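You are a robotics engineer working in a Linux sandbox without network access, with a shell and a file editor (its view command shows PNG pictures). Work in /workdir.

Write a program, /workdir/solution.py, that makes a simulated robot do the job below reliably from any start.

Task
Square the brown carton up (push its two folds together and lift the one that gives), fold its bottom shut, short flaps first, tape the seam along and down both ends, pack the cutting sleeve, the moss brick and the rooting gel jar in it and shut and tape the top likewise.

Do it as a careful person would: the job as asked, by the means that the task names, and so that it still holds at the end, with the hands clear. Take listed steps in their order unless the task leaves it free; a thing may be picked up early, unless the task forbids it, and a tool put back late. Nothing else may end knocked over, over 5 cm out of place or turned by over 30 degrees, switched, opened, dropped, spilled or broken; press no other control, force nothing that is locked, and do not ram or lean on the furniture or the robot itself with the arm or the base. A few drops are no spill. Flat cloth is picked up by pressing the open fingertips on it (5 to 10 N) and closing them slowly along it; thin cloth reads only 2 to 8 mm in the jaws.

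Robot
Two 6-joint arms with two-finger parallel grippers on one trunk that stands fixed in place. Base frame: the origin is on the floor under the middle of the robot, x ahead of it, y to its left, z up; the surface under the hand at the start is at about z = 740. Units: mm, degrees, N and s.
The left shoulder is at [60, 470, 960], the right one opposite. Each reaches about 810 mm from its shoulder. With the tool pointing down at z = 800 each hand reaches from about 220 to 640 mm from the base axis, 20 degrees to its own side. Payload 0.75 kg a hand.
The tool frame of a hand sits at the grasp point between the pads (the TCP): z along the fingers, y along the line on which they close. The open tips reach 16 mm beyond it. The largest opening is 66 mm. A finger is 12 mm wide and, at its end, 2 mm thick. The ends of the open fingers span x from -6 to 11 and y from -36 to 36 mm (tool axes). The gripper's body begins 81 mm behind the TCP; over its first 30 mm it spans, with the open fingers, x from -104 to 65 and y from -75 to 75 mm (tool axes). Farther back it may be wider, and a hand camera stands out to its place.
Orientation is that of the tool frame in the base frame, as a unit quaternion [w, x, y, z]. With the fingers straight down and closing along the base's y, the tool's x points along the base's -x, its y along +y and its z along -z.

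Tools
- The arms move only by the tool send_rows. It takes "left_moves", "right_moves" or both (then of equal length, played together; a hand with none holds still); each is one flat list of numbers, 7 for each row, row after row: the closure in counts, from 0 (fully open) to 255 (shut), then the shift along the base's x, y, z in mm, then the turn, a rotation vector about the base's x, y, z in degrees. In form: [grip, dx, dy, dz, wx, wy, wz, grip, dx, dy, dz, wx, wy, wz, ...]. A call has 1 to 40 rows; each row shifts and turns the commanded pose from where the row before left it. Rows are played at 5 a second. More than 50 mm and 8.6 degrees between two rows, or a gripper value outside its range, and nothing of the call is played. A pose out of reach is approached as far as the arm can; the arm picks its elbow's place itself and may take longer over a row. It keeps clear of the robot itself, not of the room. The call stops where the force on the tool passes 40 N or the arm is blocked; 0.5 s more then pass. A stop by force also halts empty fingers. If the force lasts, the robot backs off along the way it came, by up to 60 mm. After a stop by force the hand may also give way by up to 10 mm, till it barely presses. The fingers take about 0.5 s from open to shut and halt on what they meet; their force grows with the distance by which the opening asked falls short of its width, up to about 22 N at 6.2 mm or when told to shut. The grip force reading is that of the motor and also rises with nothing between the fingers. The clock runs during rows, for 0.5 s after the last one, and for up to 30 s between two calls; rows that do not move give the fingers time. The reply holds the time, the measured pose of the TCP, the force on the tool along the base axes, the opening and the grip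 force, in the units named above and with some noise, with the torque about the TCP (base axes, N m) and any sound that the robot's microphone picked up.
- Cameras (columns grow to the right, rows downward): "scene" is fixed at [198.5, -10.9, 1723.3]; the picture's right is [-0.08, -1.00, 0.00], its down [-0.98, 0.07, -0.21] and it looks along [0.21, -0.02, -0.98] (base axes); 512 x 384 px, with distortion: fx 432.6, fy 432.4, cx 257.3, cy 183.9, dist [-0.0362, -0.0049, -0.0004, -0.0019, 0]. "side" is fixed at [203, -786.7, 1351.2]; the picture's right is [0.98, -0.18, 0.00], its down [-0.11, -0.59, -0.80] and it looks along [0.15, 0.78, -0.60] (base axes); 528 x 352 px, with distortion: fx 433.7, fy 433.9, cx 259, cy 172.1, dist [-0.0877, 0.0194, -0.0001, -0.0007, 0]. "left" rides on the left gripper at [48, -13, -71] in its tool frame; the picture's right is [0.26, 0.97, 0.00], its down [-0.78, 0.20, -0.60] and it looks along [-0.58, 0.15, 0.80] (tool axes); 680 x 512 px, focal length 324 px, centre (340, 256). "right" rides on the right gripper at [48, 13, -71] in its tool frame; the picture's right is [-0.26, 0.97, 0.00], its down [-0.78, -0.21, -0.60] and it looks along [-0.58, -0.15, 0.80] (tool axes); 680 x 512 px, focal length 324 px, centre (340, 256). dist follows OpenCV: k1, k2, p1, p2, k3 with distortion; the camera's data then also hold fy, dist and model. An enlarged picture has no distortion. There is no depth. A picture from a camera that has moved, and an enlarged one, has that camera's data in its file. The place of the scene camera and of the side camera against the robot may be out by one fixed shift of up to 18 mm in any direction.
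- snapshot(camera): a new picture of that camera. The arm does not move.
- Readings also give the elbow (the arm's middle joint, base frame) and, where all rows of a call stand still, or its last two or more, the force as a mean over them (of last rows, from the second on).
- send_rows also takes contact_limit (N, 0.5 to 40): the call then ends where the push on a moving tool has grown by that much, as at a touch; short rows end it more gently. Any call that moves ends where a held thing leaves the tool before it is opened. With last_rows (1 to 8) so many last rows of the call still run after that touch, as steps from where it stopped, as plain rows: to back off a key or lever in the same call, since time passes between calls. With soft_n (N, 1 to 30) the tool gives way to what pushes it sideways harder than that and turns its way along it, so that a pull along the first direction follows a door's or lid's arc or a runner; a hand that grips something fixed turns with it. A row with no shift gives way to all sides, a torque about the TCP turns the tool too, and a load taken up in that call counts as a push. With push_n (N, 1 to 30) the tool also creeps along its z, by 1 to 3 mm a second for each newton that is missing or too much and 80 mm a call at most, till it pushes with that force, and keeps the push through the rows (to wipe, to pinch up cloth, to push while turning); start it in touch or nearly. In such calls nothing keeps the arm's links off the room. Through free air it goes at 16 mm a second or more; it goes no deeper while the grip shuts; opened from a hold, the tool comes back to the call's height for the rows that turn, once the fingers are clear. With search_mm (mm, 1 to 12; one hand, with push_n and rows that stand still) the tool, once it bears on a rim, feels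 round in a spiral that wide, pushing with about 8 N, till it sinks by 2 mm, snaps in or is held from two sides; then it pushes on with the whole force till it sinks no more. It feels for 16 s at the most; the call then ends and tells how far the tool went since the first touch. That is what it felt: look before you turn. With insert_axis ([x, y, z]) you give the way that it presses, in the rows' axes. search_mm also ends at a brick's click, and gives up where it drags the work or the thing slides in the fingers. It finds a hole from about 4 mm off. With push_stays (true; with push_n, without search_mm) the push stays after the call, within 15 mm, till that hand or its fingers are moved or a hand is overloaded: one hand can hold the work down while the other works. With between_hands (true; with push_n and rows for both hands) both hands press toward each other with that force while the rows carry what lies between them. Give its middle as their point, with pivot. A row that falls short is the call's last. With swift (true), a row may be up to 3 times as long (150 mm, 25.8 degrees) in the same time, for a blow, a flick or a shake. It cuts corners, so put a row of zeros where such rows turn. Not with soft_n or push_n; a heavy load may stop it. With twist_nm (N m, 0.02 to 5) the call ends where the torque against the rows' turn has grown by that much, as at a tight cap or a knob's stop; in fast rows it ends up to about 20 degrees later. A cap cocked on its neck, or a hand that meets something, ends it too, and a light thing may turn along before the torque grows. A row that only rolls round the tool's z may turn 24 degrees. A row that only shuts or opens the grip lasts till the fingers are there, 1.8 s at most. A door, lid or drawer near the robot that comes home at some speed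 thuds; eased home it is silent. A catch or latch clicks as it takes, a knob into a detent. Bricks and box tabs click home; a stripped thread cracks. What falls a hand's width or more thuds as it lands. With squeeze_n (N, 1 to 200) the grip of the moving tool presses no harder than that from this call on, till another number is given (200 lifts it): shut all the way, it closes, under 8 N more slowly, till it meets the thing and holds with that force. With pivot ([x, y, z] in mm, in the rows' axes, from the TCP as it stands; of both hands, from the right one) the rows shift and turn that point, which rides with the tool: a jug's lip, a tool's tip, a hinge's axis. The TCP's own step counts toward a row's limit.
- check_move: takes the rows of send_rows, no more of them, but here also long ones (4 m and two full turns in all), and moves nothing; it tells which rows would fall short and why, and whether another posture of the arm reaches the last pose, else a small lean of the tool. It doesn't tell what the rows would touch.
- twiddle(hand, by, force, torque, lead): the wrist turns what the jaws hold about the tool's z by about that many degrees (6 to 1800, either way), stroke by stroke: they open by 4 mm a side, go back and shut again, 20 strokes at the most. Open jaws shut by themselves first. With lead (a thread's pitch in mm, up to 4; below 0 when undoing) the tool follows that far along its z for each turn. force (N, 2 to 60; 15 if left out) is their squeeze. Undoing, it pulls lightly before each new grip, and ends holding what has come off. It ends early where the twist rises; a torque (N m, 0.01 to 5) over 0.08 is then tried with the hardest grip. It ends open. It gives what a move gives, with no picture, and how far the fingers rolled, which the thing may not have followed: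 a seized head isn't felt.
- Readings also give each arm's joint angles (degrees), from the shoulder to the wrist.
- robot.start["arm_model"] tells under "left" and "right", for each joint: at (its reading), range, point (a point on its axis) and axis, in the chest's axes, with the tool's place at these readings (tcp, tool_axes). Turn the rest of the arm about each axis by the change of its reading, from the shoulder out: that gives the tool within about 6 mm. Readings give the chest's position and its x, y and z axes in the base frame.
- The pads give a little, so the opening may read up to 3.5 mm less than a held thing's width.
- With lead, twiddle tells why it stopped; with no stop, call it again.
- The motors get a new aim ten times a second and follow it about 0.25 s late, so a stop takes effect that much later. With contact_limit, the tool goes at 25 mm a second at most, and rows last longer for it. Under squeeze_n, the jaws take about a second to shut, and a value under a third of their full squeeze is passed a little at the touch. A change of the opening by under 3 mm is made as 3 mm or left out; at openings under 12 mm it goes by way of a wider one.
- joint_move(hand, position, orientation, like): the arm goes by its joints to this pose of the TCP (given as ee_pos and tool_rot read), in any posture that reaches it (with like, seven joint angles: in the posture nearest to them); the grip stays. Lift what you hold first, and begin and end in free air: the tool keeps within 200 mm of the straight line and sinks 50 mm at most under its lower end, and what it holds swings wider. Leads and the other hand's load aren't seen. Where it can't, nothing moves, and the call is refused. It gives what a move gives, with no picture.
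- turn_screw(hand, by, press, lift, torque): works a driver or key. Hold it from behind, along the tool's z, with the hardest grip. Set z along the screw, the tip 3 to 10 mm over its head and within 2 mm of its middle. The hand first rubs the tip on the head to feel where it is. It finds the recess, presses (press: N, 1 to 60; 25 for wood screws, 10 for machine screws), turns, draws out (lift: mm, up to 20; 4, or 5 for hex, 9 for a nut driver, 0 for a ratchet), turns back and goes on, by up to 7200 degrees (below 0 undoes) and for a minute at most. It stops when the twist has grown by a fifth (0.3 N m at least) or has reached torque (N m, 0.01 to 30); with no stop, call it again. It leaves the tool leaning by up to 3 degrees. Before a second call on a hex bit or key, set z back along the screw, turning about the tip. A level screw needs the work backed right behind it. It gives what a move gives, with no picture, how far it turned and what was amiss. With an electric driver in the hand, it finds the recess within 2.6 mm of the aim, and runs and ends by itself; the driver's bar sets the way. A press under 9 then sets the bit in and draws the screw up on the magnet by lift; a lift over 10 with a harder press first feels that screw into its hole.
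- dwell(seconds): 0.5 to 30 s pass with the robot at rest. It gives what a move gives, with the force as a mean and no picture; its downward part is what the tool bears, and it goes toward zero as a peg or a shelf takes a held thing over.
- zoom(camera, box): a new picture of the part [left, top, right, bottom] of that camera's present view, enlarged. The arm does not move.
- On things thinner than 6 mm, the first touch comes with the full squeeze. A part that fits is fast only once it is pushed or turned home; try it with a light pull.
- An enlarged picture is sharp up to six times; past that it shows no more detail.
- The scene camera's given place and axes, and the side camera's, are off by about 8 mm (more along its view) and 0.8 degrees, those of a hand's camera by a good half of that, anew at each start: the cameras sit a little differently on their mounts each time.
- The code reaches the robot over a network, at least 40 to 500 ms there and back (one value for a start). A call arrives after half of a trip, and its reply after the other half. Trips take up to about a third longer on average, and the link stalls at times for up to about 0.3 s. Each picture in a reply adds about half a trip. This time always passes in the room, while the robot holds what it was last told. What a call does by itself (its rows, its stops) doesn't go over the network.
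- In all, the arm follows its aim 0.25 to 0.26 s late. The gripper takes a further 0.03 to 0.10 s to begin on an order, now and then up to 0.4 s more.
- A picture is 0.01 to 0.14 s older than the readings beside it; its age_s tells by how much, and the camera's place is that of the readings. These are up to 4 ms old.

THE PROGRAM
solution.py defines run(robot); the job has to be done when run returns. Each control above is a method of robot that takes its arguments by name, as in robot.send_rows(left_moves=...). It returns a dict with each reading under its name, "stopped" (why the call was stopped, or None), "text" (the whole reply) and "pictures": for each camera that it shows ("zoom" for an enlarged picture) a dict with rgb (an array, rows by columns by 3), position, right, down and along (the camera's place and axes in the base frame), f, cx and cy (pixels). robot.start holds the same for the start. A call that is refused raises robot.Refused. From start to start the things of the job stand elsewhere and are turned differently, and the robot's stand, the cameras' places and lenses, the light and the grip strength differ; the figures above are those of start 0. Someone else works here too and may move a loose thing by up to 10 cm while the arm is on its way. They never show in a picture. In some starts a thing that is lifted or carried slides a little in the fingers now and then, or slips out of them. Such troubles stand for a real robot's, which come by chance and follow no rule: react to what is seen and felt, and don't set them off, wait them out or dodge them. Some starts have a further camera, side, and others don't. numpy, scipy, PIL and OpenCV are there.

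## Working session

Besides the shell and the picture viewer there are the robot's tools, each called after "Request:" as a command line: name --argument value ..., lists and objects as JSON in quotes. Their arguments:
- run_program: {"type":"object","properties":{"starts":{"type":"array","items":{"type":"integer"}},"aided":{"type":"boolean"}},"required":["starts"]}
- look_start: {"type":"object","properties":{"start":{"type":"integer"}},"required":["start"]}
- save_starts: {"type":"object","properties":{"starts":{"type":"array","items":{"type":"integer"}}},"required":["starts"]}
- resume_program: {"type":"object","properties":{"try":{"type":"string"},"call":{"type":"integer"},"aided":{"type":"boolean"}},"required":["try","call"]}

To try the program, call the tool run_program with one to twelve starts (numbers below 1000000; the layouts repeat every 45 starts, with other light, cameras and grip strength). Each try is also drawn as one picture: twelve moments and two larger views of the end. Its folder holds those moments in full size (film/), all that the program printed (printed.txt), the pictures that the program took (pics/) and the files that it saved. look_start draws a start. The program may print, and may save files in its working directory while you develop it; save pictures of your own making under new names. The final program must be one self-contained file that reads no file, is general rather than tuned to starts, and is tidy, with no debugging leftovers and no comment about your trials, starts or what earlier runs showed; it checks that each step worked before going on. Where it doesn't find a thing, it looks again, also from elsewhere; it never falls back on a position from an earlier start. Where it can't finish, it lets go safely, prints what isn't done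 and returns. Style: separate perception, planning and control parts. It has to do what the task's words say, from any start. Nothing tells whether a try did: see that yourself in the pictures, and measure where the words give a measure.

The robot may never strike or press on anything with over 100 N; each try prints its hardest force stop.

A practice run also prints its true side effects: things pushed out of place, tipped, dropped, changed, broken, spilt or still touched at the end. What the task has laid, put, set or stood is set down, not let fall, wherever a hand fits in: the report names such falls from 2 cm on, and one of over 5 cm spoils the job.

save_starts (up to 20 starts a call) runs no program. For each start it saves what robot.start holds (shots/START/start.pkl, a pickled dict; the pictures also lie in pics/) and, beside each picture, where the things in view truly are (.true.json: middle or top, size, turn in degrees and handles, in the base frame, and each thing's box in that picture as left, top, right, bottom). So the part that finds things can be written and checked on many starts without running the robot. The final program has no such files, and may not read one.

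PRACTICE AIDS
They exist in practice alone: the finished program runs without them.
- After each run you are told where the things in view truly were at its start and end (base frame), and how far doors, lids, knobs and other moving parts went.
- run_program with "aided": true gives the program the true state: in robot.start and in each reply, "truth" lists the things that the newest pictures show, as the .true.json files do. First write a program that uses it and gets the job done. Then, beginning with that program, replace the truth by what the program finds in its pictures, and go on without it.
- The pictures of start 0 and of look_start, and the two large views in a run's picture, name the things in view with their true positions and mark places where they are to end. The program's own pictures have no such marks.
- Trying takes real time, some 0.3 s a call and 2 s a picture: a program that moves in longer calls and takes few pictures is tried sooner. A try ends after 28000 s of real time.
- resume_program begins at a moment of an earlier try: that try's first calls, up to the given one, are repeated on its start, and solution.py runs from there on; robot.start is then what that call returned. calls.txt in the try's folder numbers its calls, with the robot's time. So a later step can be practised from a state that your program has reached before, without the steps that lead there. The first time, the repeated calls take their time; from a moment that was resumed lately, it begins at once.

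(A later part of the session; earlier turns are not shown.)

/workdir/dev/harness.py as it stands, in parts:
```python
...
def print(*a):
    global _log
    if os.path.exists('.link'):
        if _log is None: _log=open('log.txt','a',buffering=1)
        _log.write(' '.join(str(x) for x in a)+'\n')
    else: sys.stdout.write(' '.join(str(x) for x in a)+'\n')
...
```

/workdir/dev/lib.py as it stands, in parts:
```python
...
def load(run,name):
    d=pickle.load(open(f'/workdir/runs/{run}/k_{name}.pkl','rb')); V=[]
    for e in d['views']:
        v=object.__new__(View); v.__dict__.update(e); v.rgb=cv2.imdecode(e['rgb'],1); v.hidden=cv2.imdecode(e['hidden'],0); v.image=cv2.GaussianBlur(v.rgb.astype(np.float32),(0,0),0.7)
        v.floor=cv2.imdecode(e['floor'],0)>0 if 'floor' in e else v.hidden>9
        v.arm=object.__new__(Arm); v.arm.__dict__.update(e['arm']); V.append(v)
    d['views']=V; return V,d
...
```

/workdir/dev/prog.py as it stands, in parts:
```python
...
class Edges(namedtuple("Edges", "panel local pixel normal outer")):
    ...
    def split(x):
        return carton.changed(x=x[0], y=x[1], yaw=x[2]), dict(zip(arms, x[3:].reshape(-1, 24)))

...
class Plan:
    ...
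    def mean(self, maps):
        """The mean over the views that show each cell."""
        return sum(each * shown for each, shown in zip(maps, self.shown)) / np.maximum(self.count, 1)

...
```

View /workdir/runs/122_start119/film.png

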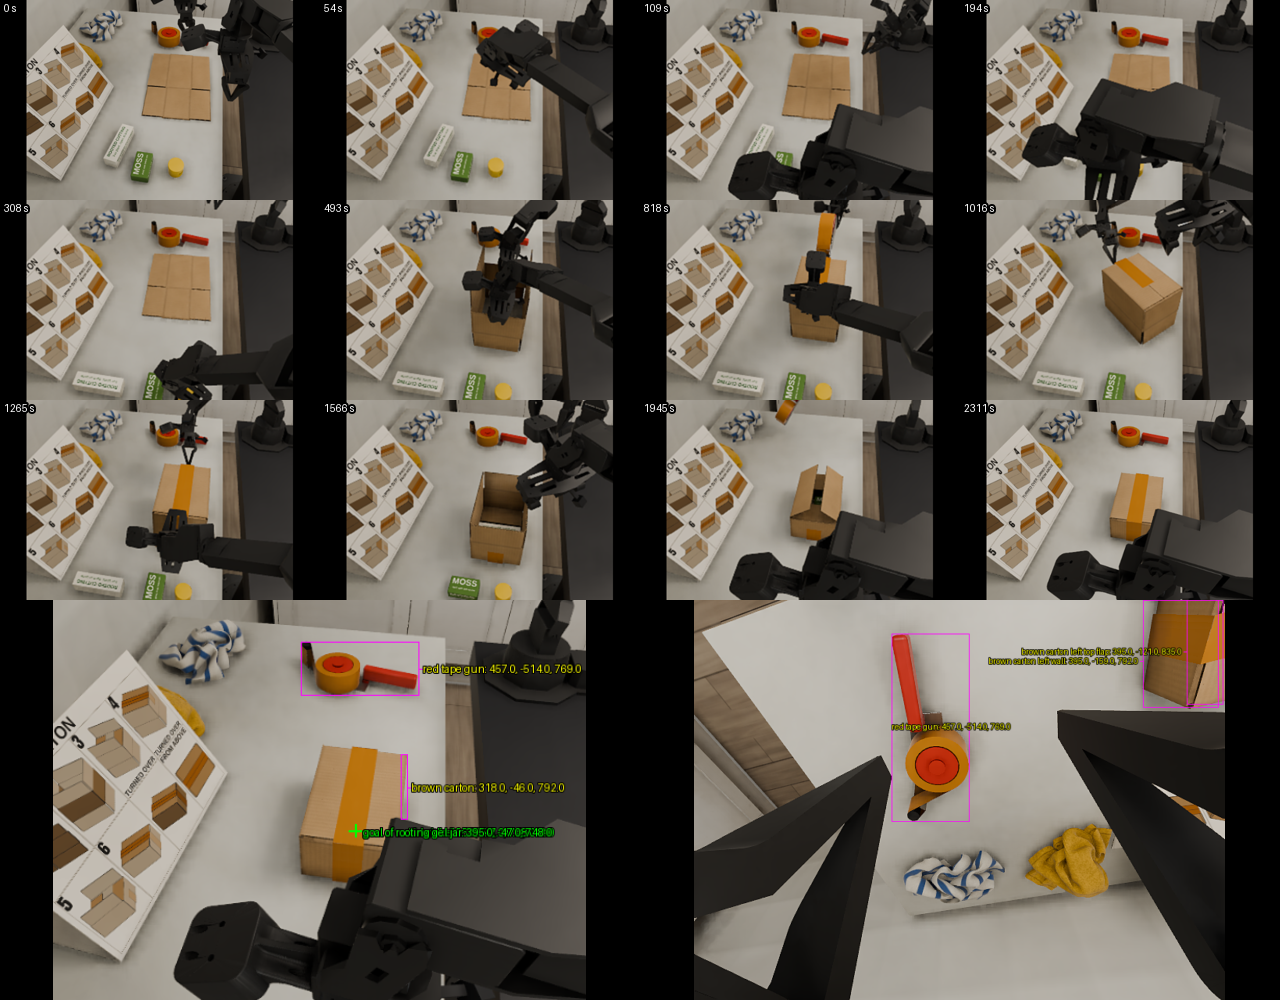

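```bash
cd /workdir && sed -n '/^def plan_short_flaps/,/^def plan_long_flaps/p' prog/55_plans.py; sed -n '/^class Carton/,/def changed/p' prog/30_things.py; sed -n '/^def has_moved/,/^def /p' prog/42_carton.py; grep -n "" runs/122_start119/calls.txt | sed -n '560,660p' | cut -c1-150 | awk 'NR%1==0' | head -5
```

```text
def plan_short_flaps(carton, wanted):
    """Both hands straddle the end walls, and their inner fingers push the short flaps in: the ways in and out.

    The flaps spring back by half, so one that rests short of the angle `wanted` is pinched right against its wall.
    """
    carton = carton.facing(90)
    axes = Rz(carton.yaw + carton.shear - 180)
    inward, outward = {}, {}
    for hand, side in SIDE.items():
        crease = carton.at(side * Carton.LONG / 2, 0, Carton.LOW_RIM)

        def tip(inside, height, grip=OPEN):
            return fingertip(crease + axes @ vec(20, -side * inside, height), axes @ aim(0, 15), grip, -side)

        angle = carton.upper[2 - side]
        gap = 10 if angle < 45 else 5 if angle < wanted else 17
        arc = [(-25, 115), (-25, 55), (0, 55), (25, 48), (42, 22), (42, 0), (40, -15), (35, -35)]
        inward[hand] = [*(tip(*place) for place in arc), tip(gap, -38, grip_for(gap + 4))]
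        outward[hand] = [tip(*place) for place in ((35, -35), (42, 0), (42, 60), (10, 120))]
    return inward, outward


def plan_folding_order(carton):
    """Both short flaps at once, so that the pushes balance; else the hand at the one more bent first, to hold the carton."""
    left, right = carton.facing(90).upper[1::2]
    return [HANDS] if abs(left - right) < 15 else [(hand,) for hand in HANDS[::1 if left > right else -1]]


def plan_long_flaps(carton):
class Carton:
    """A state of the carton.

    Its own x runs along the long walls, y across them and z to the end called upper. Walls and
    flaps are numbered round the tube from the long wall at -y. `shear` is the angle between
    two walls, and a flap's angle is 0 in line with its wall and 90 when shut.
    """

    LONG, SHORT, FLAP, CARD, RIM, LOW_RIM = 220.0, 150.0, 76.0, 3.5, 50.5, 47.0
    DOWN, NEARLY_DOWN, CREASED = 87.0, 72.0, 38.0
    X, Y, Z, YAW, LEAN, SHEAR, UPPER, LOWER = 0, 1, 2, 3, slice(4, 6), 6, slice(7, 11), slice(11, 15)

    def __init__(self, lying, state):
        self.lying, self.state = lying, np.array(state, float)
        self.place, self.yaw, self.shear = self.state[:3], self.state[self.YAW], self.state[self.SHEAR]
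        self.upper, self.lower = self.state[self.UPPER], self.state[self.LOWER]
        self.slant = self.SHORT * heading(self.shear)
        self.R = rotation([*self.state[self.LEAN], 0]) @ Rz(self.yaw) @ Rx(90 * lying)
        self.centre = self.place + self.R @ self.slant / 2 * lying

    @classmethod
    def flat(cls, x, y, yaw):
        """Flat on the table; (x, y) is the middle of the wall that lies lowest."""
        return cls(True, [x, y, TABLE + cls.CARD, yaw, 0, 0, 2] + [0] * 8)

    @classmethod
    def standing(cls, x, y, yaw):
        """Squared, and standing on its open flaps."""
        return cls(False, [x, y, TABLE + cls.RIM + cls.FLAP, yaw, 0, 0, 84] + [0] * 8)

    @classmethod
    def on_its_side(cls, x, y, yaw):
        """Shut at its upper end, and lying on a long wall."""
        return cls(True, [x, y, TABLE + cls.CARD, yaw, 0, 0, 90] + [90] * 4 + [0] * 4)

    @classmethod
    def upright(cls, x, y, yaw):
        """Standing on its shut bottom."""
        return cls(False, [x, y, TABLE + cls.RIM + cls.CARD / 2, yaw, 0, 0, 90] + [0] * 4 + [90] * 4)

    def at(self, x, y, z):
        return self.centre + self.R @ vec(x, y, z)

    def facing(self, yaw):
        """The same standing carton, numbered from whichever long wall brings its yaw nearest to `yaw`."""
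        turns = round((yaw - self.yaw) / 180)
        return self.changed(yaw=self.yaw + 180 * turns, upper=np.roll(self.upper, 2 * turns), lower=np.roll(self.lower, 2 * turns))

    def changed(self, **values):
def has_moved(views, carton):
    """Whether close views fail to show the carton's outline where it should be."""
    found = [(view, visible_edges(carton.boxes(), view)) for view in views]
    clarity = np.concatenate([edge_clarity(view, edges.chosen(edges.outer), 6.5) for view, edges in found])
    return clarity.sum() < 0.62 * (len(clarity) + 3)


def bare_length(view, carton, side):
560:560 1392.1 s snapshot
561:561 1394.9 s send_rows
562:562 1395.7 s send_rows
563:563 1395.8 s snapshot
564:564 1398.5 s send_rows
```

```bash
cd /workdir && awk '{print}' runs/122_start119/calls.txt | head -3; python - <<'P'
import glob,json,re
d='runs/122_start119'
T={}
for l in open(d+'/calls.txt'):
    m=re.match(r'\s*(\d+)\D.*?([\d.]+) s',l)
    if m: T[int(m.group(1))]=float(m.group(2))
P=sorted(glob.glob(d+'/pics/*.json'),key=lambda f:int(f.split('/')[-1].split('_')[0]))
print(len(P),P[:6],P[-1])
print(json.load(open(P[50])))
P
```

```text
1 3.8 s send_rows
2 6.8 s send_rows
3 10.7 s send_rows
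250 ['runs/122_start119/pics/000_left.json', 'runs/122_start119/pics/000_scene.json', 'runs/122_start119/pics/000_side.json', 'runs/122_start119/pics/000_right.json', 'runs/122_start119/pics/005_left.json', 'runs/122_start119/pics/009_right.json'] runs/122_start119/pics/999_right.json
{'position': [267.0, -18.8, 1085.2], 'right': [0.258, 0.866, -0.4286], 'down': [0.7241, 0.1204, 0.6791], 'along': [0.6396, -0.4855, -0.596], 'f': 324.0, 'cx': 340.0, 'cy': 256.0, 'age_s': 0.052}
```

```bash
cd /workdir && python - <<'P'
import glob,json,re,cv2,numpy as np
d='runs/122_start119'
P=sorted(glob.glob(d+'/pics/*.png'),key=lambda f:int(f.split('/')[-1].split('_')[0]))
names=[p.split('/')[-1] for p in P]
snaps=[(int(l.split()[0]),float(l.split()[1])) for l in open(d+'/calls.txt') if 'snapshot' in l]
P=P[4:]
print(len(P),len(snaps))
sel=[(p,s) for p,s in zip(P,snaps) if 1480<s[1]<1760]
ims=[]
for p,s in sel:
    im=cv2.resize(cv2.imread(p),(255,192),interpolation=cv2.INTER_AREA); cv2.putText(im,f"{p.split('/')[-1][:-4]} c{s[0]} {s[1]:.0f}",(3,14),0,0.45,(0,0,255),1); ims.append(im)
while len(ims)%6: ims.append(np.zeros_like(ims[0]))
cv2.imwrite('view/a.png',np.vstack([np.hstack(ims[k:k+6]) for k in range(0,len(ims),6)])); print(len(ims))
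P
```

```text
246 246
36
```

View /workdir/view/a.png

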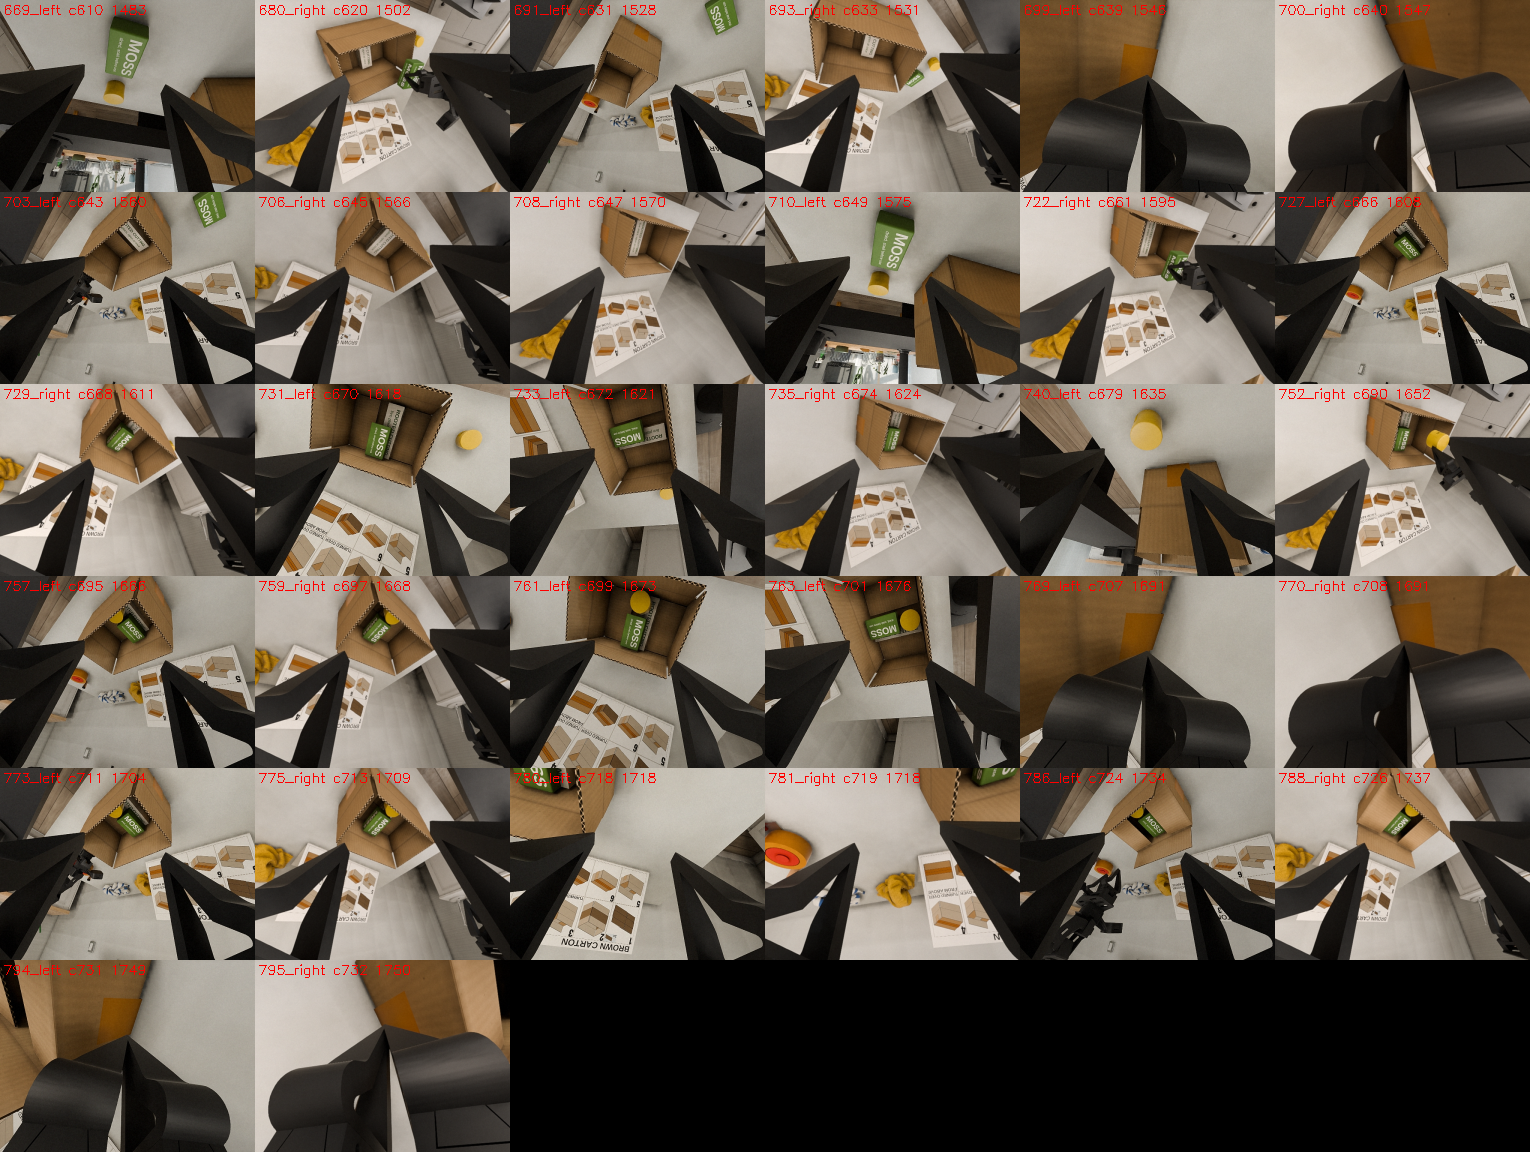

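```bash
cd /workdir && cat dev/harness.py | head -120; grep -n "fold the short\|upper" runs/120_start91/log.txt | head -20
```

```text
# ---------------- dev harness
import os, sys, pickle, time, traceback, base64
np.set_printoptions(precision=1, suppress=True, linewidth=200)
_log=None
def print(*a):
    global _log
    if os.path.exists('.link'):
        if _log is None: _log=open('log.txt','a',buffering=1)
        _log.write(' '.join(str(x) for x in a)+'\n')
    else: sys.stdout.write(' '.join(str(x) for x in a)+'\n')
class Spy:
    def __init__(s,r,n=0): s.r=r; s.n=n; s.start=r.start; s.Refused=r.Refused; s.truth={}; s.fresh={}; s.upd(r.start)
    def upd(s,r):
        if r.get('truth'): s.fresh={t['name'].replace('brown carton ',''):t for t in r['truth']}; s.truth.update(s.fresh)
    def __getattr__(s,k):
        f=getattr(s.r,k)
        def g(**kw):
            if k=='send_rows' and DROP and DROP[0] in DROP[2].laden and DROP[0]+'_moves' in kw:
                key=DROP[0]+'_moves'; n=len(kw[key])//7
                if n>=DROP[1]:
                    m=DROP[1]; kw[key]=kw[key][:7*m]+[0]*7*2+[255,0,0,0,0,0,0]; kw[key]=kw[key][-280:]; r=dict(f(**kw)); s.n+=1
                    r['stopped']=f'stopped in row {m} ({DROP[0]} hand): the held thing left the tool; INJECTED'; print(f'[{s.n}] DROPPED at',DROP[2].pose(DROP[0])[0].round(),'->',np.round(r[DROP[0]+'_ee_pos'])); DROP.clear(); return r
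                DROP[1]-=n
            r=f(**kw); s.n+=1; s.upd(r)
            if r.get('stopped'): print(f'[{s.n}] STOPPED',r['stopped'][:200])
            if 'thud' in r['text']: print(f'[{s.n}] thud')
            return r
        return g
SPY=None
DROP=[]
RESUMES=[]
def vdump(v): return dict(rgb=cv2.imencode('.png',v.rgb)[1],hidden=cv2.imencode('.png',v.hidden)[1],floor=cv2.imencode('.png',v.floor.astype(np.uint8))[1],**{k:x for k,x in v.__dict__.items() if k not in('rgb','image','hidden','arm','floor')},arm=v.arm.__dict__)
def keep(name,views,**more): pickle.dump(dict(views=[vdump(v) for v in views],truth=SPY.truth,**more),open(f'k_{name}.pkl','wb'))
def plain(o):
    if isinstance(o,dict): return {k:plain(v) for k,v in o.items()}
    if isinstance(o,list): return [plain(v) for v in o]
    if isinstance(o,tuple): return ('@nt',type(o).__name__,[plain(v) for v in o]) if hasattr(o,'_fields') else tuple(plain(v) for v in o)
    if isinstance(o,Arm) and plain.short: return ('@arm',o.hand)
    if type(o).__name__ in globals() and globals()[type(o).__name__] is type(o): return ('@obj',type(o).__name__,plain({k:v for k,v in o.__dict__.items() if k not in('robot','reply','rig')}))
    return o
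def unplain(o,arms):
    if isinstance(o,dict): return {k:unplain(v,arms) for k,v in o.items()}
    if isinstance(o,list): return [unplain(v,arms) for v in o]
    if isinstance(o,tuple):
        if o and isinstance(o[0],str) and o[0]=='@nt': return globals()[o[1]](*unplain(o[2],arms))
        if o and isinstance(o[0],str) and o[0]=='@arm': return arms[o[1]]
        if o and isinstance(o[0],str) and o[0]=='@obj': x=object.__new__(globals()[o[1]]); x.__dict__.update(unplain(o[2],arms)); return x
        return tuple(unplain(v,arms) for v in o)
    return o
def save(job,tag,done):
    plain.short=False; A=plain(job.rig.arms); plain.short=True
    pickle.dump(dict(arms=A,rig=plain(job.rig),job=plain(job),n=SPY.n,done=done,truth=SPY.truth,gauge=GAUGE),open(f'st_{tag}.pkl','wb'))
def truth_line(all=False):
    o=[]
    for n,t in sorted(SPY.fresh.items()):
        if n.endswith("wall") or "leaflet" in n: continue
        if "now" in t:
            if abs(t['now'])>=0.5: o.append(''.join(w[0] if w not in('back','bottom') else w[:2] for w in n.split())+f"={t['now']:.0f}")
        elif 'yaw' in t and 'centre' in t and 'tilt' in t: o.append(f"{n.split()[-1]}{[int(x) for x in t['centre']]} y{t['yaw']:.0f} t{t['tilt']:.0f}")
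    return ' '.join(o)
def peek(tag=''):
    SPY.snapshot(camera='scene'); print(f'[{SPY.n}]',tag,'| TRUE',truth_line())
def lags(rig,*a): print(f'[{SPY.n}]',*a,*[f"{h[0]} lag {rig.lag(h)} w {rig.opening(h)}" for h in HANDS])
GAUGE=[]
def gauge(job=None):
    if not GAUGE:
        t=SPY.truth['brown carton']; GAUGE.extend((vec(*t['centre'][:2],0),job.carton.place*(1,1,0),job.carton.yaw-t['yaw'])); print('gauge',GAUGE[1]-GAUGE[0],round(GAUGE[2],1))
    a,b,w=GAUGE; return lambda p:Rz(w)@(vec(*p)-a)+b
def true_carton(like):
    """the truth as a Carton numbered like `like`"""
    T=SPY.fresh; g=gauge(); t=T.get('brown carton')
    if t is None or (like.lying and like.upper[0]>45): return None
    p=g(t['centre'])
    if like.lying: return like.changed(x=p[0],y=p[1],z=p[2]+1.75,yaw=t['yaw']+GAUGE[2],shear=T.get('left wall',T.get('right wall',{'now':np.nan}))['now'])
    if abs(t['tilt']-90)>20: return None
    yaw=like.yaw+wrap(t['yaw']+GAUGE[2]-like.yaw,180); s=np.sign((like.centre-p)@heading(yaw+90)); c=p+s*(heading(yaw+like.shear)*75+heading(yaw+90)*1.75)
    U=np.full(4,np.nan); D=U.copy()
    for n,f in T.items():
        if 'flap' in n:
            l=(g(f['pivot'])-c)@Rz(yaw); i=(0 if l[1]<0 else 2) if n.split()[0] in('front','back') else (1 if l[0]>0 else 3); (U if l[2]>0 else D)[i]=f['now']
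    return like.changed(x=c[0],y=c[1],z=c[2],yaw=yaw,upper=U,lower=D)
def true_held(p,R):
    t=SPY.truth['red tape gun']; g=gauge(); c=g(t['centre'])
    d=unit(c-g(t['handles'][0])); z=unit(np.cross(d,R[:,1])); G=np.c_[d,np.cross(z,d),z]@Rz(-10.9); return Gun(R.T@(c+G@vec(-81.3,-17.9,0)-p),R.T@G)
def aided(): return bool(SPY.truth) and bool(GAUGE)
def after(owner,name):
    def deco(log):
        f=owner[name] if isinstance(owner,dict) else getattr(owner,name)
        def g(*a,**k):
            r=f(*a,**k)
            try: log(r,*a,**k)
            except Exception as e: print('log error',name,repr(e))
            return r
        owner.__setitem__(name,g) if isinstance(owner,dict) else setattr(owner,name,g)
    return deco
def before(owner,name):
    f=getattr(owner,name)
    def g(self,*a,**k):
        print(f'[{SPY.n}] >',name,*[x for x in a if isinstance(x,(str,int,float))]); return f(self,*a,**k)
    setattr(owner,name,g)
for _n in 'put_aside stow slide_flat turn roll fold_short_flaps fold_flaps lift_gun return_gun tape_half stand_up open_up recover'.split(): before(Job,_n)
G=globals()
@after(G,'locate_carton')
def _(r,views,guesses):
    carton,share=r; t=None
    if aided(): SPY.snapshot(camera='scene'); t=true_carton(carton)
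    keep(f'o{SPY.n}',views,guesses=[(g.lying,g.state) for g in guesses],true=None if t is None else (t.lying,t.state),est=(carton.lying,carton.state))
    if t is None: print(f'[{SPY.n}] EST',int(carton.lying),carton.state[[0,1,2,3,6]],carton.upper,round(share,2),truth_line() if aided() else ''); return
    e=(carton.state-t.state)[[0,1,2,3,6]]; f=carton.upper-t.upper
    print(f'[{SPY.n}] EST',int(carton.lying),carton.state[[0,1,2,3,6]],carton.upper,round(share,2),*(('ERR',e,f) if np.abs(e).max()>3 or np.nanmax(np.abs(f))>4 else ()))
@after(G,'has_moved')
def _(r,views,carton):
    keep(f'h{SPY.n}',views,guess=(carton.lying,carton.state),said=r)
    if r: print(f'[{SPY.n}] MOVED')
@after(G,'find_good')
def _(r,name,size,views,middle,reach,screens=None):
    good,score=r; t=SPY.truth.get(name) or next((v for k,v in SPY.truth.items() if name in k),None)
    keep(f'f{SPY.n}_{name.split()[-1]}',views,args=(name,size,middle,reach),screens=None if screens is None else list(screens))
    print(f'[{SPY.n}]',name.split()[-1],good.place,round(good.yaw,1),round(score,2),*(('err',(good.place-gauge()(t['centre']))[:2],round(wrap(good.yaw-t['yaw']-GAUGE[2],180),1),'z',t['centre'][2],'tilt',t['tilt']) if aided() and t else ()))
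@after(G,'fit_gun')
```

```bash
cd /workdir && cat > dev/t_sf.py <<'P'
import glob,pickle,sys,re,numpy as np
np.set_printoptions(precision=1,suppress=True,linewidth=200)
E=[]
for run in sys.argv[1:]:
  for d in sorted(glob.glob(f'runs/{run}_start*'),key=lambda d:int(d.split('start')[-1])):
    L=open(d+'/log.txt').read().split('\n'); out=[]
    for i,l in enumerate(L):
        if '> fold_short_flaps' in l:
            last=None
            for m in L[i+1:]:
                if ' EST ' in m:
                    n=int(m[1:m.index(']')]); k=pickle.load(open(f'{d}/k_o{n}.pkl','rb')); 
                    if k['est'][1][8]>45 or k['est'][1][10]>45: last=k; break
                if '> fold_short' in m: break
            if last and last['true'] is not None:
                e,t=last['est'][1][[8,10]],last['true'][1][[8,10]]; out.append(f'{e} T{t}'); E+=list(e-t)
    print(d.split('/')[-1],' | '.join(out))
E=np.array(E); E=E[~np.isnan(E)]; print(len(E),E.mean(),E.std(),E.min(),E.max())
P
python dev/t_sf.py 119 120; df -h /workdir | tail -1
```

```text
119_start38 [103.3 104.2] T[103.1 103.7] | [91.2 95.4] T[92.3 94.6]
119_start40 [102.8 103.3] T[102.6 103. ] | [93.3 94.1] T[92.6 94. ]
119_start42 [105.8 105. ] T[104.2 104.7] | [94.4 92.3] T[93.1 92.4]
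119_start43 [101.  102.6] T[101.4 102. ] | [92.3 93.8] T[93.2 93.2]
119_start44 [94.8 94.5] T[94.4 94.4] | [93.1 93.6] T[93.2 93.3]
119_start55 [103.7 103.4] T[103.3 103.7] | [92.2 93.9] T[93.1 93.3]
119_start67 [103.2 104.1] T[103.3 103.9] | [91.8 94.2] T[92.5 93.9]
119_start73 [95.9 92.9] T[94.8 93.3] | [96.2 91.8] T[96.3 91.8]
119_start78 [101.5 102.5] T[101.7 102.1] | [93.6 94.1] T[94.3 93.6]
119_start79 [102.8 102.9] T[102.3 102.9] | [93.  94.9] T[94.3 93.9]
119_start82 [106.2 106.9] T[106.4 106.5] | [97.2 96.6] T[97.3 96.3]
119_start90 [94.4 94.4] T[94.4 93.6] | [93.5 91.8] T[94.8 90.4]
120_start91 [105.3 105.9] T[105.2 105.3] | [94.9 95.1] T[95.  95.4]
120_start92 [105.2 106.8] T[105.7 106.2] | [95.5 90.7] T[95.  91.5]
120_start93 [103.2 104. ] T[103.1 103.6] | [92.9 96.2] T[93.7 95.5]
120_start94 [105.9 106.5] T[105.4 105.9] | [97.8 97.8] T[97.6 97. ]
120_start95 [100.8 102. ] T[100.8 101.3] | [96.1 92. ] T[96.2 91.5]
120_start96 [105.  104.4] T[104.3 104.7] | [93.3 91.4] T[92.7 91.2]
120_start97 [105.8 105.5] T[105.  105.5] | [97.4 96.1] T[96.6 96.9]
120_start98 [97.3 96.1] T[96.7 96. ] | [96.3 97.5] T[96.9 97. ]
120_start99 [104.1 104.3] T[103.7 104.4] | [97.4 96.9] T[97.  97.9]
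120_start100 [100.9  99.5] T[100.1 100.7] | [92.8 94. ] T[93.2 93.6]
120_start101 [103.7 104.7] T[103.9 104.5] | [95.4 92.8] T[94.8 93.6]
120_start102 [101.6 102.6] T[101.4 102.1] | [97.  93.4] T[96.5 94.7]
96 0.12339596773609814 0.6069810830792746 -1.3463020234488567 1.606351677672322
/dev/vda        252G   21G   61G  26% /
```

```bash
cd /workdir && grep -n -A3 "> fold_short_flaps" runs/120_start94/log.txt | cut -c1-200; diff <(sed -n '/^def plan_short_flaps/,/^def plan_folding/p' old/prog_119/55_plans.py) <(sed -n '/^def plan_short_flaps/,/^def plan_folding/p' prog/55_plans.py); for s in 94 98 91; do echo $s; grep " EST " runs/120_start$s/log.txt | tail -22 | cut -c1-120 | awk '{$1=$1};1' | sed -e 's/EST . \[[^]]*\]//' | tr '\n' ';' | cut -c1-1100; echo; done
```

```text
40:[258] > fold_short_flaps 87.0 2
41-[265] STOPPED stopped in row 29 (right hand): the held thing left the tool; the commanded pose is now the measured one
42-[273] EST 0 [375.3 -25.7 868.1  87.6  87.3] [ -0.8 105.9  -0.9 106.5] 0.64
43-[273] > turn 0
--
121:[705] > fold_short_flaps 87.0 2
122-[705] > turn 90
123-[718] EST 0 [371.6 -16.2 791.9  89.5  90.9] [0.3 1.4 1.2 0.5] 0.66
124-[726] STOPPED stopped in row 29 (right hand): the held thing left the tool; the commanded pose is now the measured one
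94
[604]  [-0.2 0.8 0.7 -1.5] 0.57;[626]  [ 0.5 0.1 1.2 -0.6] 0.65;[637]  [ 0.2 2. 0.9 -0.7] 0.66;[674]  [ 0. 2.3 1.2 -0.5] 0.58;[701]  [-0.4 1.9 1.1 -0.8] 0.57;[718]  [0.3 1.4 1.2 0.5] 0.66;[734]  [ 0.6 97.8 1.1 97.8] 0.68;[747]  [-0.4 99.7 2. 98.2] 0.74;[760]  [-0.7 99. 3.3 97.2] 0.77;[773]  [53.6 99. 53.9 97.2] 0.77;[786]  [53.4 97.2 53.8 99. ] 0.81;[799]  [53.6 97.2 53.2 99. ] 0.81;[852]  [89.9 97.2 90.3 99. ] 0.64;[867]  [91.1 97.2 91.4 99. ] 0.79;[879]  [90. 97.2 91. 99. ] 0.69;[892]  [89.2 97.2 91.1 99. ] 0.65;[905]  [91. 97.2 91.7 99. ] 0.66;[927]  [89.9 99. 90.5 97.2] 0.65;[967]  [90.3 99. 90.3 97.2] 0.65;[989]  [90.4 99. 90.4 97.2] 0.67;[1029]  [89.8 99. 90.2 97.2] 0.66;[1081]  [92.1 99. 89.1 97.2] 0.53;

98
[410]  [91.5 97.6 89.3 96.4] 0.67;[467]  [90.2 96.4 88.9 97.6] 0.56;[482]  [90.3 96.4 90.3 97.6] 0.74;[495]  [90.2 90.2 85.5 90.8] 0.7 babof=91 carton[364, -16, 895] y90 t180 sleeve[553;[509]  [ 0.4 -1. 1.2 -0.3] 0.81;[522]  [0.4 1.1 1.1 0.1] 0.8;[546]  [ 0.9 -1. 0.8 0.7] 0.79;[574]  [ 0.9 -0.9 1.4 1.1] 0.72;[605]  [ 0.8 -0.3 1.5 0.8] 0.71;[622]  [ 0.4 -0.4 1.4 0.6] 0.71;[636]  [ 0.3 96.3 0.8 97.5] 0.7;[649]  [-1.3 97.8 -1.1 97.5] 0.67;[662]  [ 1.5 98.5 1.2 96.3] 0.77;[677]  [53.3 98.5 53.7 96.3] 0.74;[690]  [54.3 96.3 53.9 98.5] 0.74;[703]  [53.7 96.3 53.1 98.5] 0.77;[750]  [90.8 96.3 90.2 98.5] 0.69;[765]  [90.7 96.3 90.6 98.5] 0.67;[778]  [89.7 96.3 87.6 98.5] 0.67;[791]  [91.5 96.3 91. 98.5] 0.7 ERR [ 0.5 -1.7 3.1 -0.3 0. ] [ 0.8 -2.8 0.2 1.;[804]  [91.8 96.3 90.4 98.5] 0.67;[861]  [90. 98.5 90. 96.3] 0.69;

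91
[405]  [91.2 98.9 90.9 98.5] 0.65;[464]  [90.3 98.5 89.4 98.9] 0.58;[477]  [90.6 98.5 91.4 98.9] 0.66;[491]  [90. 90.4 89.3 90. ] 0.61 babof=91 carton[369, -15, 895] y90 t180 sleeve[55;[505]  [ 0.8 -0.2 1.5 -0.2] 0.82;[518]  [ 0.2 1.1 1.4 -0.1] 0.8;[542]  [ 0.6 1. 1.3 -0.1] 0.83;[570]  [0.9 0.8 1.2 0.5] 0.72;[597]  [-0.1 1.7 1.1 -0.8] 0.63;[614]  [0.3 0.6 1.2 0.2] 0.72;[629]  [-0.2 94.9 1.8 95.1] 0.67;[642]  [ 1.2 98. -0. 97. ] 0.62;[655]  [ 1. 96.2 0.8 95.2] 0.77;[668]  [53.7 96.2 53.5 95.2] 0.75;[681]  [54. 95.2 53.8 96.2] 0.79;[694]  [53.4 95.2 53.3 96.2] 0.8;[743]  [90.6 95.2 90.3 96.2] 0.65;[758]  [90.9 95.2 92. 96.2] 0.76;[771]  [89.9 95.2 90.8 96.2] 0.7;[784]  [91.2 95.2 90.9 96.2] 0.65;[797]  [89.5 95.2 90.6 96.2] 0.7;[853]  [88.7 96.2 87.5 95.2] 0.55;
```

```bash
cd /workdir && sed -n '258,272p' runs/120_start94/calls.txt | tr '\n' ';'; echo; sed -n '719,733p' runs/120_start94/calls.txt| tr '\n' ';'; echo; grep -n " EST " runs/120_start94/log.txt | sed -n '1,16p' | cut -c1-130; sed -n '/    def move/,/    def go/p' prog/60_rig.py; sed -n '/    def wait/,/^$/p' prog/60_rig.py
```

```text
258 508.4 s snapshot;259 511.5 s send_rows;260 514.4 s send_rows;261 515.5 s send_rows;262 516.4 s send_rows;263 516.6 s snapshot;264 516.9 s snapshot;265 524.9 s send_rows;266 525.8 s send_rows;267 529.5 s dwell;268 533.3 s send_rows;269 535.4 s send_rows;270 535.6 s snapshot;271 539.2 s send_rows;272 539.4 s snapshot;
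719 1655.5 s send_rows;720 1658.9 s send_rows;721 1659.9 s send_rows;722 1660.8 s send_rows;723 1661.7 s send_rows;724 1661.9 s snapshot;725 1662.2 s snapshot;726 1669.8 s send_rows;727 1670.9 s send_rows;728 1674.6 s dwell;729 1678.4 s send_rows;730 1680.7 s send_rows;731 1680.9 s snapshot;732 1683.6 s send_rows;733 1683.8 s snapshot;
2:[71] EST 1 [ 479.2 -281.4  744.5  -98.7    1.9] [ 1.4  0.  -0.8 -1.7] 0.97 
20:[139] EST 1 [ 479.2 -281.7  744.6  -98.6    1.9] [ 2.7  0.  -0.3 -0.8] 0.97
32:[188] EST 1 [ 438.9 -144.3  743.3 -102.7    2.2] [0.2 0.  0.7 0.1] 0.95
34:[202] EST 1 [ 426.9 -109.5  743.8  -91.8    2.1] [-0.6  0.   0.1  0.2] 0.97
35:[237] EST 1 [ 428.8 -112.8  744.   -90.2   82.9] [ 0.8  0.7 -1.3  4.5] 0.88
37:[258] EST 0 [370.9 -27.2 868.3 -91.   82.7] [ 1.4 -0.1  0.7  0.1] 0.65
42:[273] EST 0 [375.3 -25.7 868.1  87.6  87.3] [ -0.8 105.9  -0.9 106.5] 0.64
44:[286] EST 0 [370.5 -14.7 867.4  44.3  92.3] [-1.9 96.8 -0.8 97.5] 0.72
46:[299] EST 0 [371.4 -15.2 868.    0.2  88.2] [-0.2 96.   2.4 96.7] 0.71
47:[312] EST 0 [373.7 -15.5 866.3   0.5  87. ] [53.4 96.  53.7 96.7] 0.73
50:[323] EST 0 [383.6 -55.9 866.2  42.   92.2] [53.9 96.  53.2 96.7] 0.73
52:[336] EST 0 [385.4 -54.5 864.9  89.6  89.3] [53.5 96.  52.5 96.7] 0.82
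61:[387] EST 0 [386.8 -43.7 867.4  90.4  89.3] [90.3 96.  90.9 96.7] 0.73
64:[400] EST 0 [383.4 -55.  866.4 135.9  89.3] [91.2 96.  91.6 96.7] 0.75
66:[413] EST 0 [387.  -55.3 866.1 189.1  89.3] [89.8 96.  90.8 96.7] 0.68
68:[426] EST 0 [384.4 -56.5 868.4 225.5  89.4] [91.8 96.  91.1 96.7] 0.74
    def move(self, ways, step=25.0, turn=6.0, **options):
        """Move the hands named in `ways` together, in straight lines through their waypoints."""
        self.play(joint_tracks(self.arms, {hand: self.goal(hand) for hand in ways}, ways, step, turn), **options)

    def go(self, hand, *way, **options):
    def wait(self, seconds):
        self.reply = self.robot.dwell(seconds=seconds)
```

```bash
cd /workdir && sed -n '/    def come_down/,/^$/p' prog/60_rig.py; sed -n '/    def settle/,/^$/p' prog/60_rig.py; sed -n '/^class Grip/,/^def swing/p' prog/55_plans.py | head -50; python - <<'P'
import glob,json,re,cv2,numpy as np
rows=[]
for st in (115,123,125):
    d=f'runs/122_start{st}'
    P=sorted(glob.glob(d+'/pics/*.png'),key=lambda f:int(f.split('/')[-1].split('_')[0]))
    P=[p for p in P if not p.split('/')[-1].startswith('000')]
    snaps=[(int(l.split()[0]),float(l.split()[1])) for l in open(d+'/calls.txt') if 'snapshot' in l]
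    ims=[]
    for p,s in list(zip(P,snaps))[27:45]:
        im=cv2.resize(cv2.imread(p),(170,128),interpolation=cv2.INTER_AREA); cv2.putText(im,f"{st} {p.split('/')[-1][:-4]} c{s[0]}",(3,12),0,0.4,(0,0,255),1); ims.append(im)
    rows+=[np.hstack(ims[:9]),np.hstack(ims[9:])]
cv2.imwrite('view/a.png',np.vstack(rows))
P
```

```text
    def come_down(self, hand, *way):
        """Lower an open hand exactly onto each waypoint in turn, unless it lands on something."""
        for point in way:
            self.go(hand, point, step=15)
            if self.lag(hand)[2] > 10:
                raise Setback(f"the {hand} hand lands on something")
            self.settle(hand)

    def settle(self, *hands):
        """Make up for what the hands, in free air, have fallen short."""
        for _ in range(3):
            lags = {hand: self.drives[hand].lag(self.q(hand)) for hand in hands}
            off = [hand for hand, (shift, turn) in lags.items() if norm(shift) > 1.2 or norm(turn) > 0.7]
            if not off:
                return
            for hand in off:
                self.drives[hand].allow_for(self.q(hand))
            self.play({hand: [np.r_[self.drives[hand].goal, self.drives[hand].grip]] for hand in off})
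        for hand in hands:
            if norm(self.lag(hand)) > 8:
                self.stay(hand)
                raise Setback(f"the {hand} hand does not get to where it is sent")

class Grip(namedtuple("Grip", "tilt depth offset lean", defaults=(0, 0))):
    """A hold on a good, with the tips `depth` under its top and `offset` from its middle.

    The tool tilts along the good's length and, where the reach calls for it, leans across it.
    """

    def on(self, good, lift=0.0):
        point = good.top + heading(good.yaw) * self.offset + up(lift - self.depth)
        return fingertip(point, Rz(good.yaw) @ Rx(self.lean) @ aim(0, self.tilt), grip_for(good.size[1] + 18))

    def hover(self, good):
        """From here the hand's camera shows the whole good."""
        way = self._replace(offset=min(self.offset, 35 - good.size[0] / 2)).on(good)
        return way.shifted(-way.R[:, 2] * 110)

    def descent(self, good):
        return [self.hover(good), self.on(good, self.depth + 12), self.on(good)]


def grips_on(good):
    """The plainest grips first; the later ones reach farther."""
    end = good.size[0] / 2 - 20
    return [Grip(tilt, 20, -min(offset, end), lean) for offset, lean in ((0, 0), (20, 0), (20, 10), (30, 18), (48, 18), (48, 27))
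            for tilt in (15, 25, 35, 45)]


def guises(good):
    """The same good, given with each yaw that its shape allows."""
    yaws = range(-180, 91, 30) if good.round else [wrap(good.yaw + turn + 50) - 50 for turn in (0, 180)]
    return [good._replace(yaw=yaw) for yaw in yaws]


def laid_at(spot, good):
    """How a good ends up at a spot; a round one need not be turned."""
    return good._replace(place=spot.place, yaw=good.yaw if good.round else spot.yaw)


def swing(grip, good, goal, lift):
```

View /workdir/view/a.png

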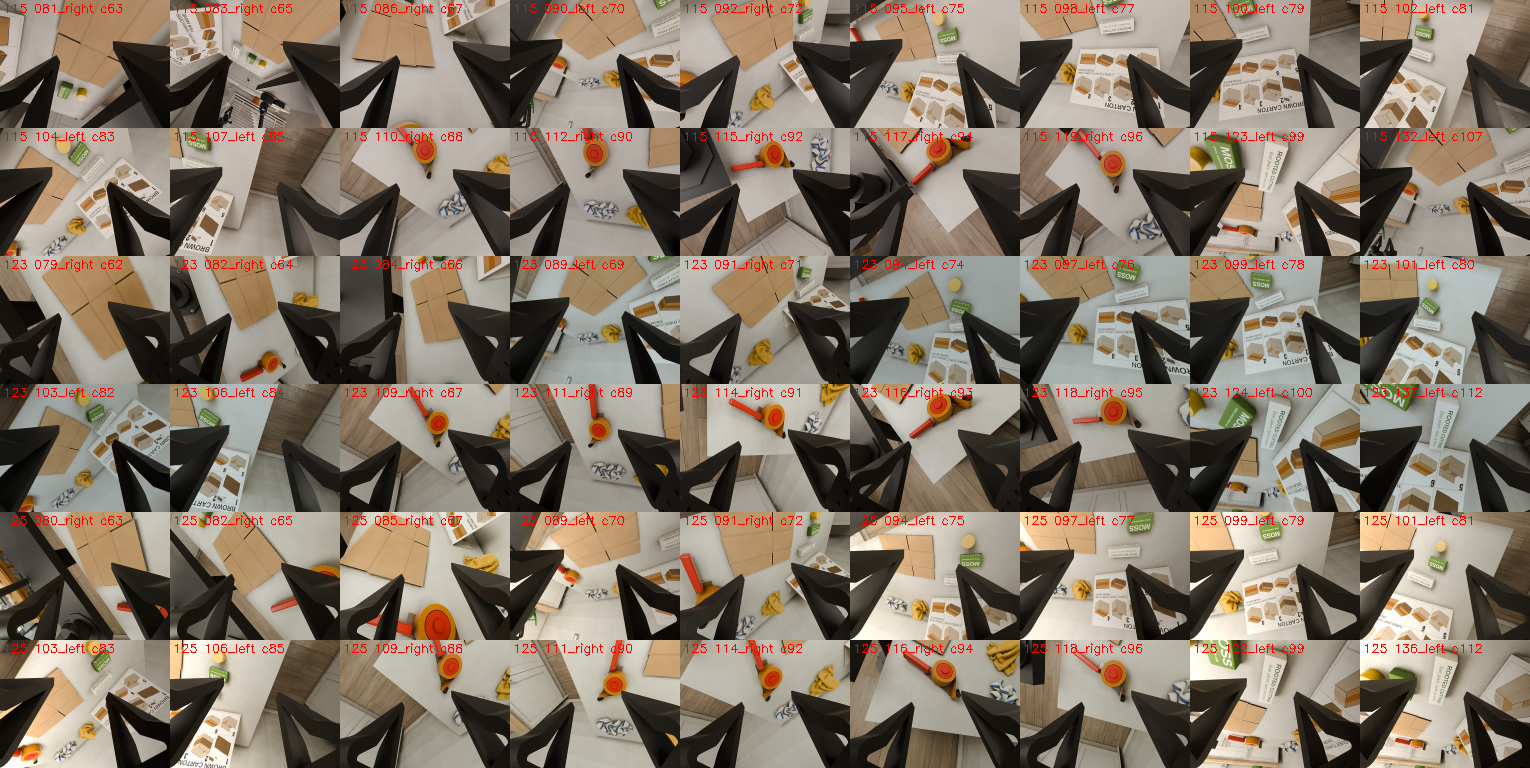

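```bash
cd /workdir && python - <<'P'
import glob,json,re,cv2,numpy as np
rows=[]
for st,a in ((115,43),(123,43),(125,43)):
    d=f'runs/122_start{st}'
    P=sorted(glob.glob(d+'/pics/*.png'),key=lambda f:int(f.split('/')[-1].split('_')[0]))
    P=[p for p in P if not p.split('/')[-1].startswith('000')]
    snaps=[(int(l.split()[0]),float(l.split()[1])) for l in open(d+'/calls.txt') if 'snapshot' in l]
    ims=[]
    for p,s in list(zip(P,snaps))[a:a+12]:
        im=cv2.resize(cv2.imread(p),(255,192),interpolation=cv2.INTER_AREA); cv2.putText(im,f"{st} {p.split('/')[-1][:-4]} c{s[0]}",(3,12),0,0.45,(0,0,255),1); ims.append(im)
    rows+=[np.hstack(ims[:6]),np.hstack(ims[6:])]
cv2.imwrite('view/a.png',np.vstack(rows))
P
```

```text
(no output)
```

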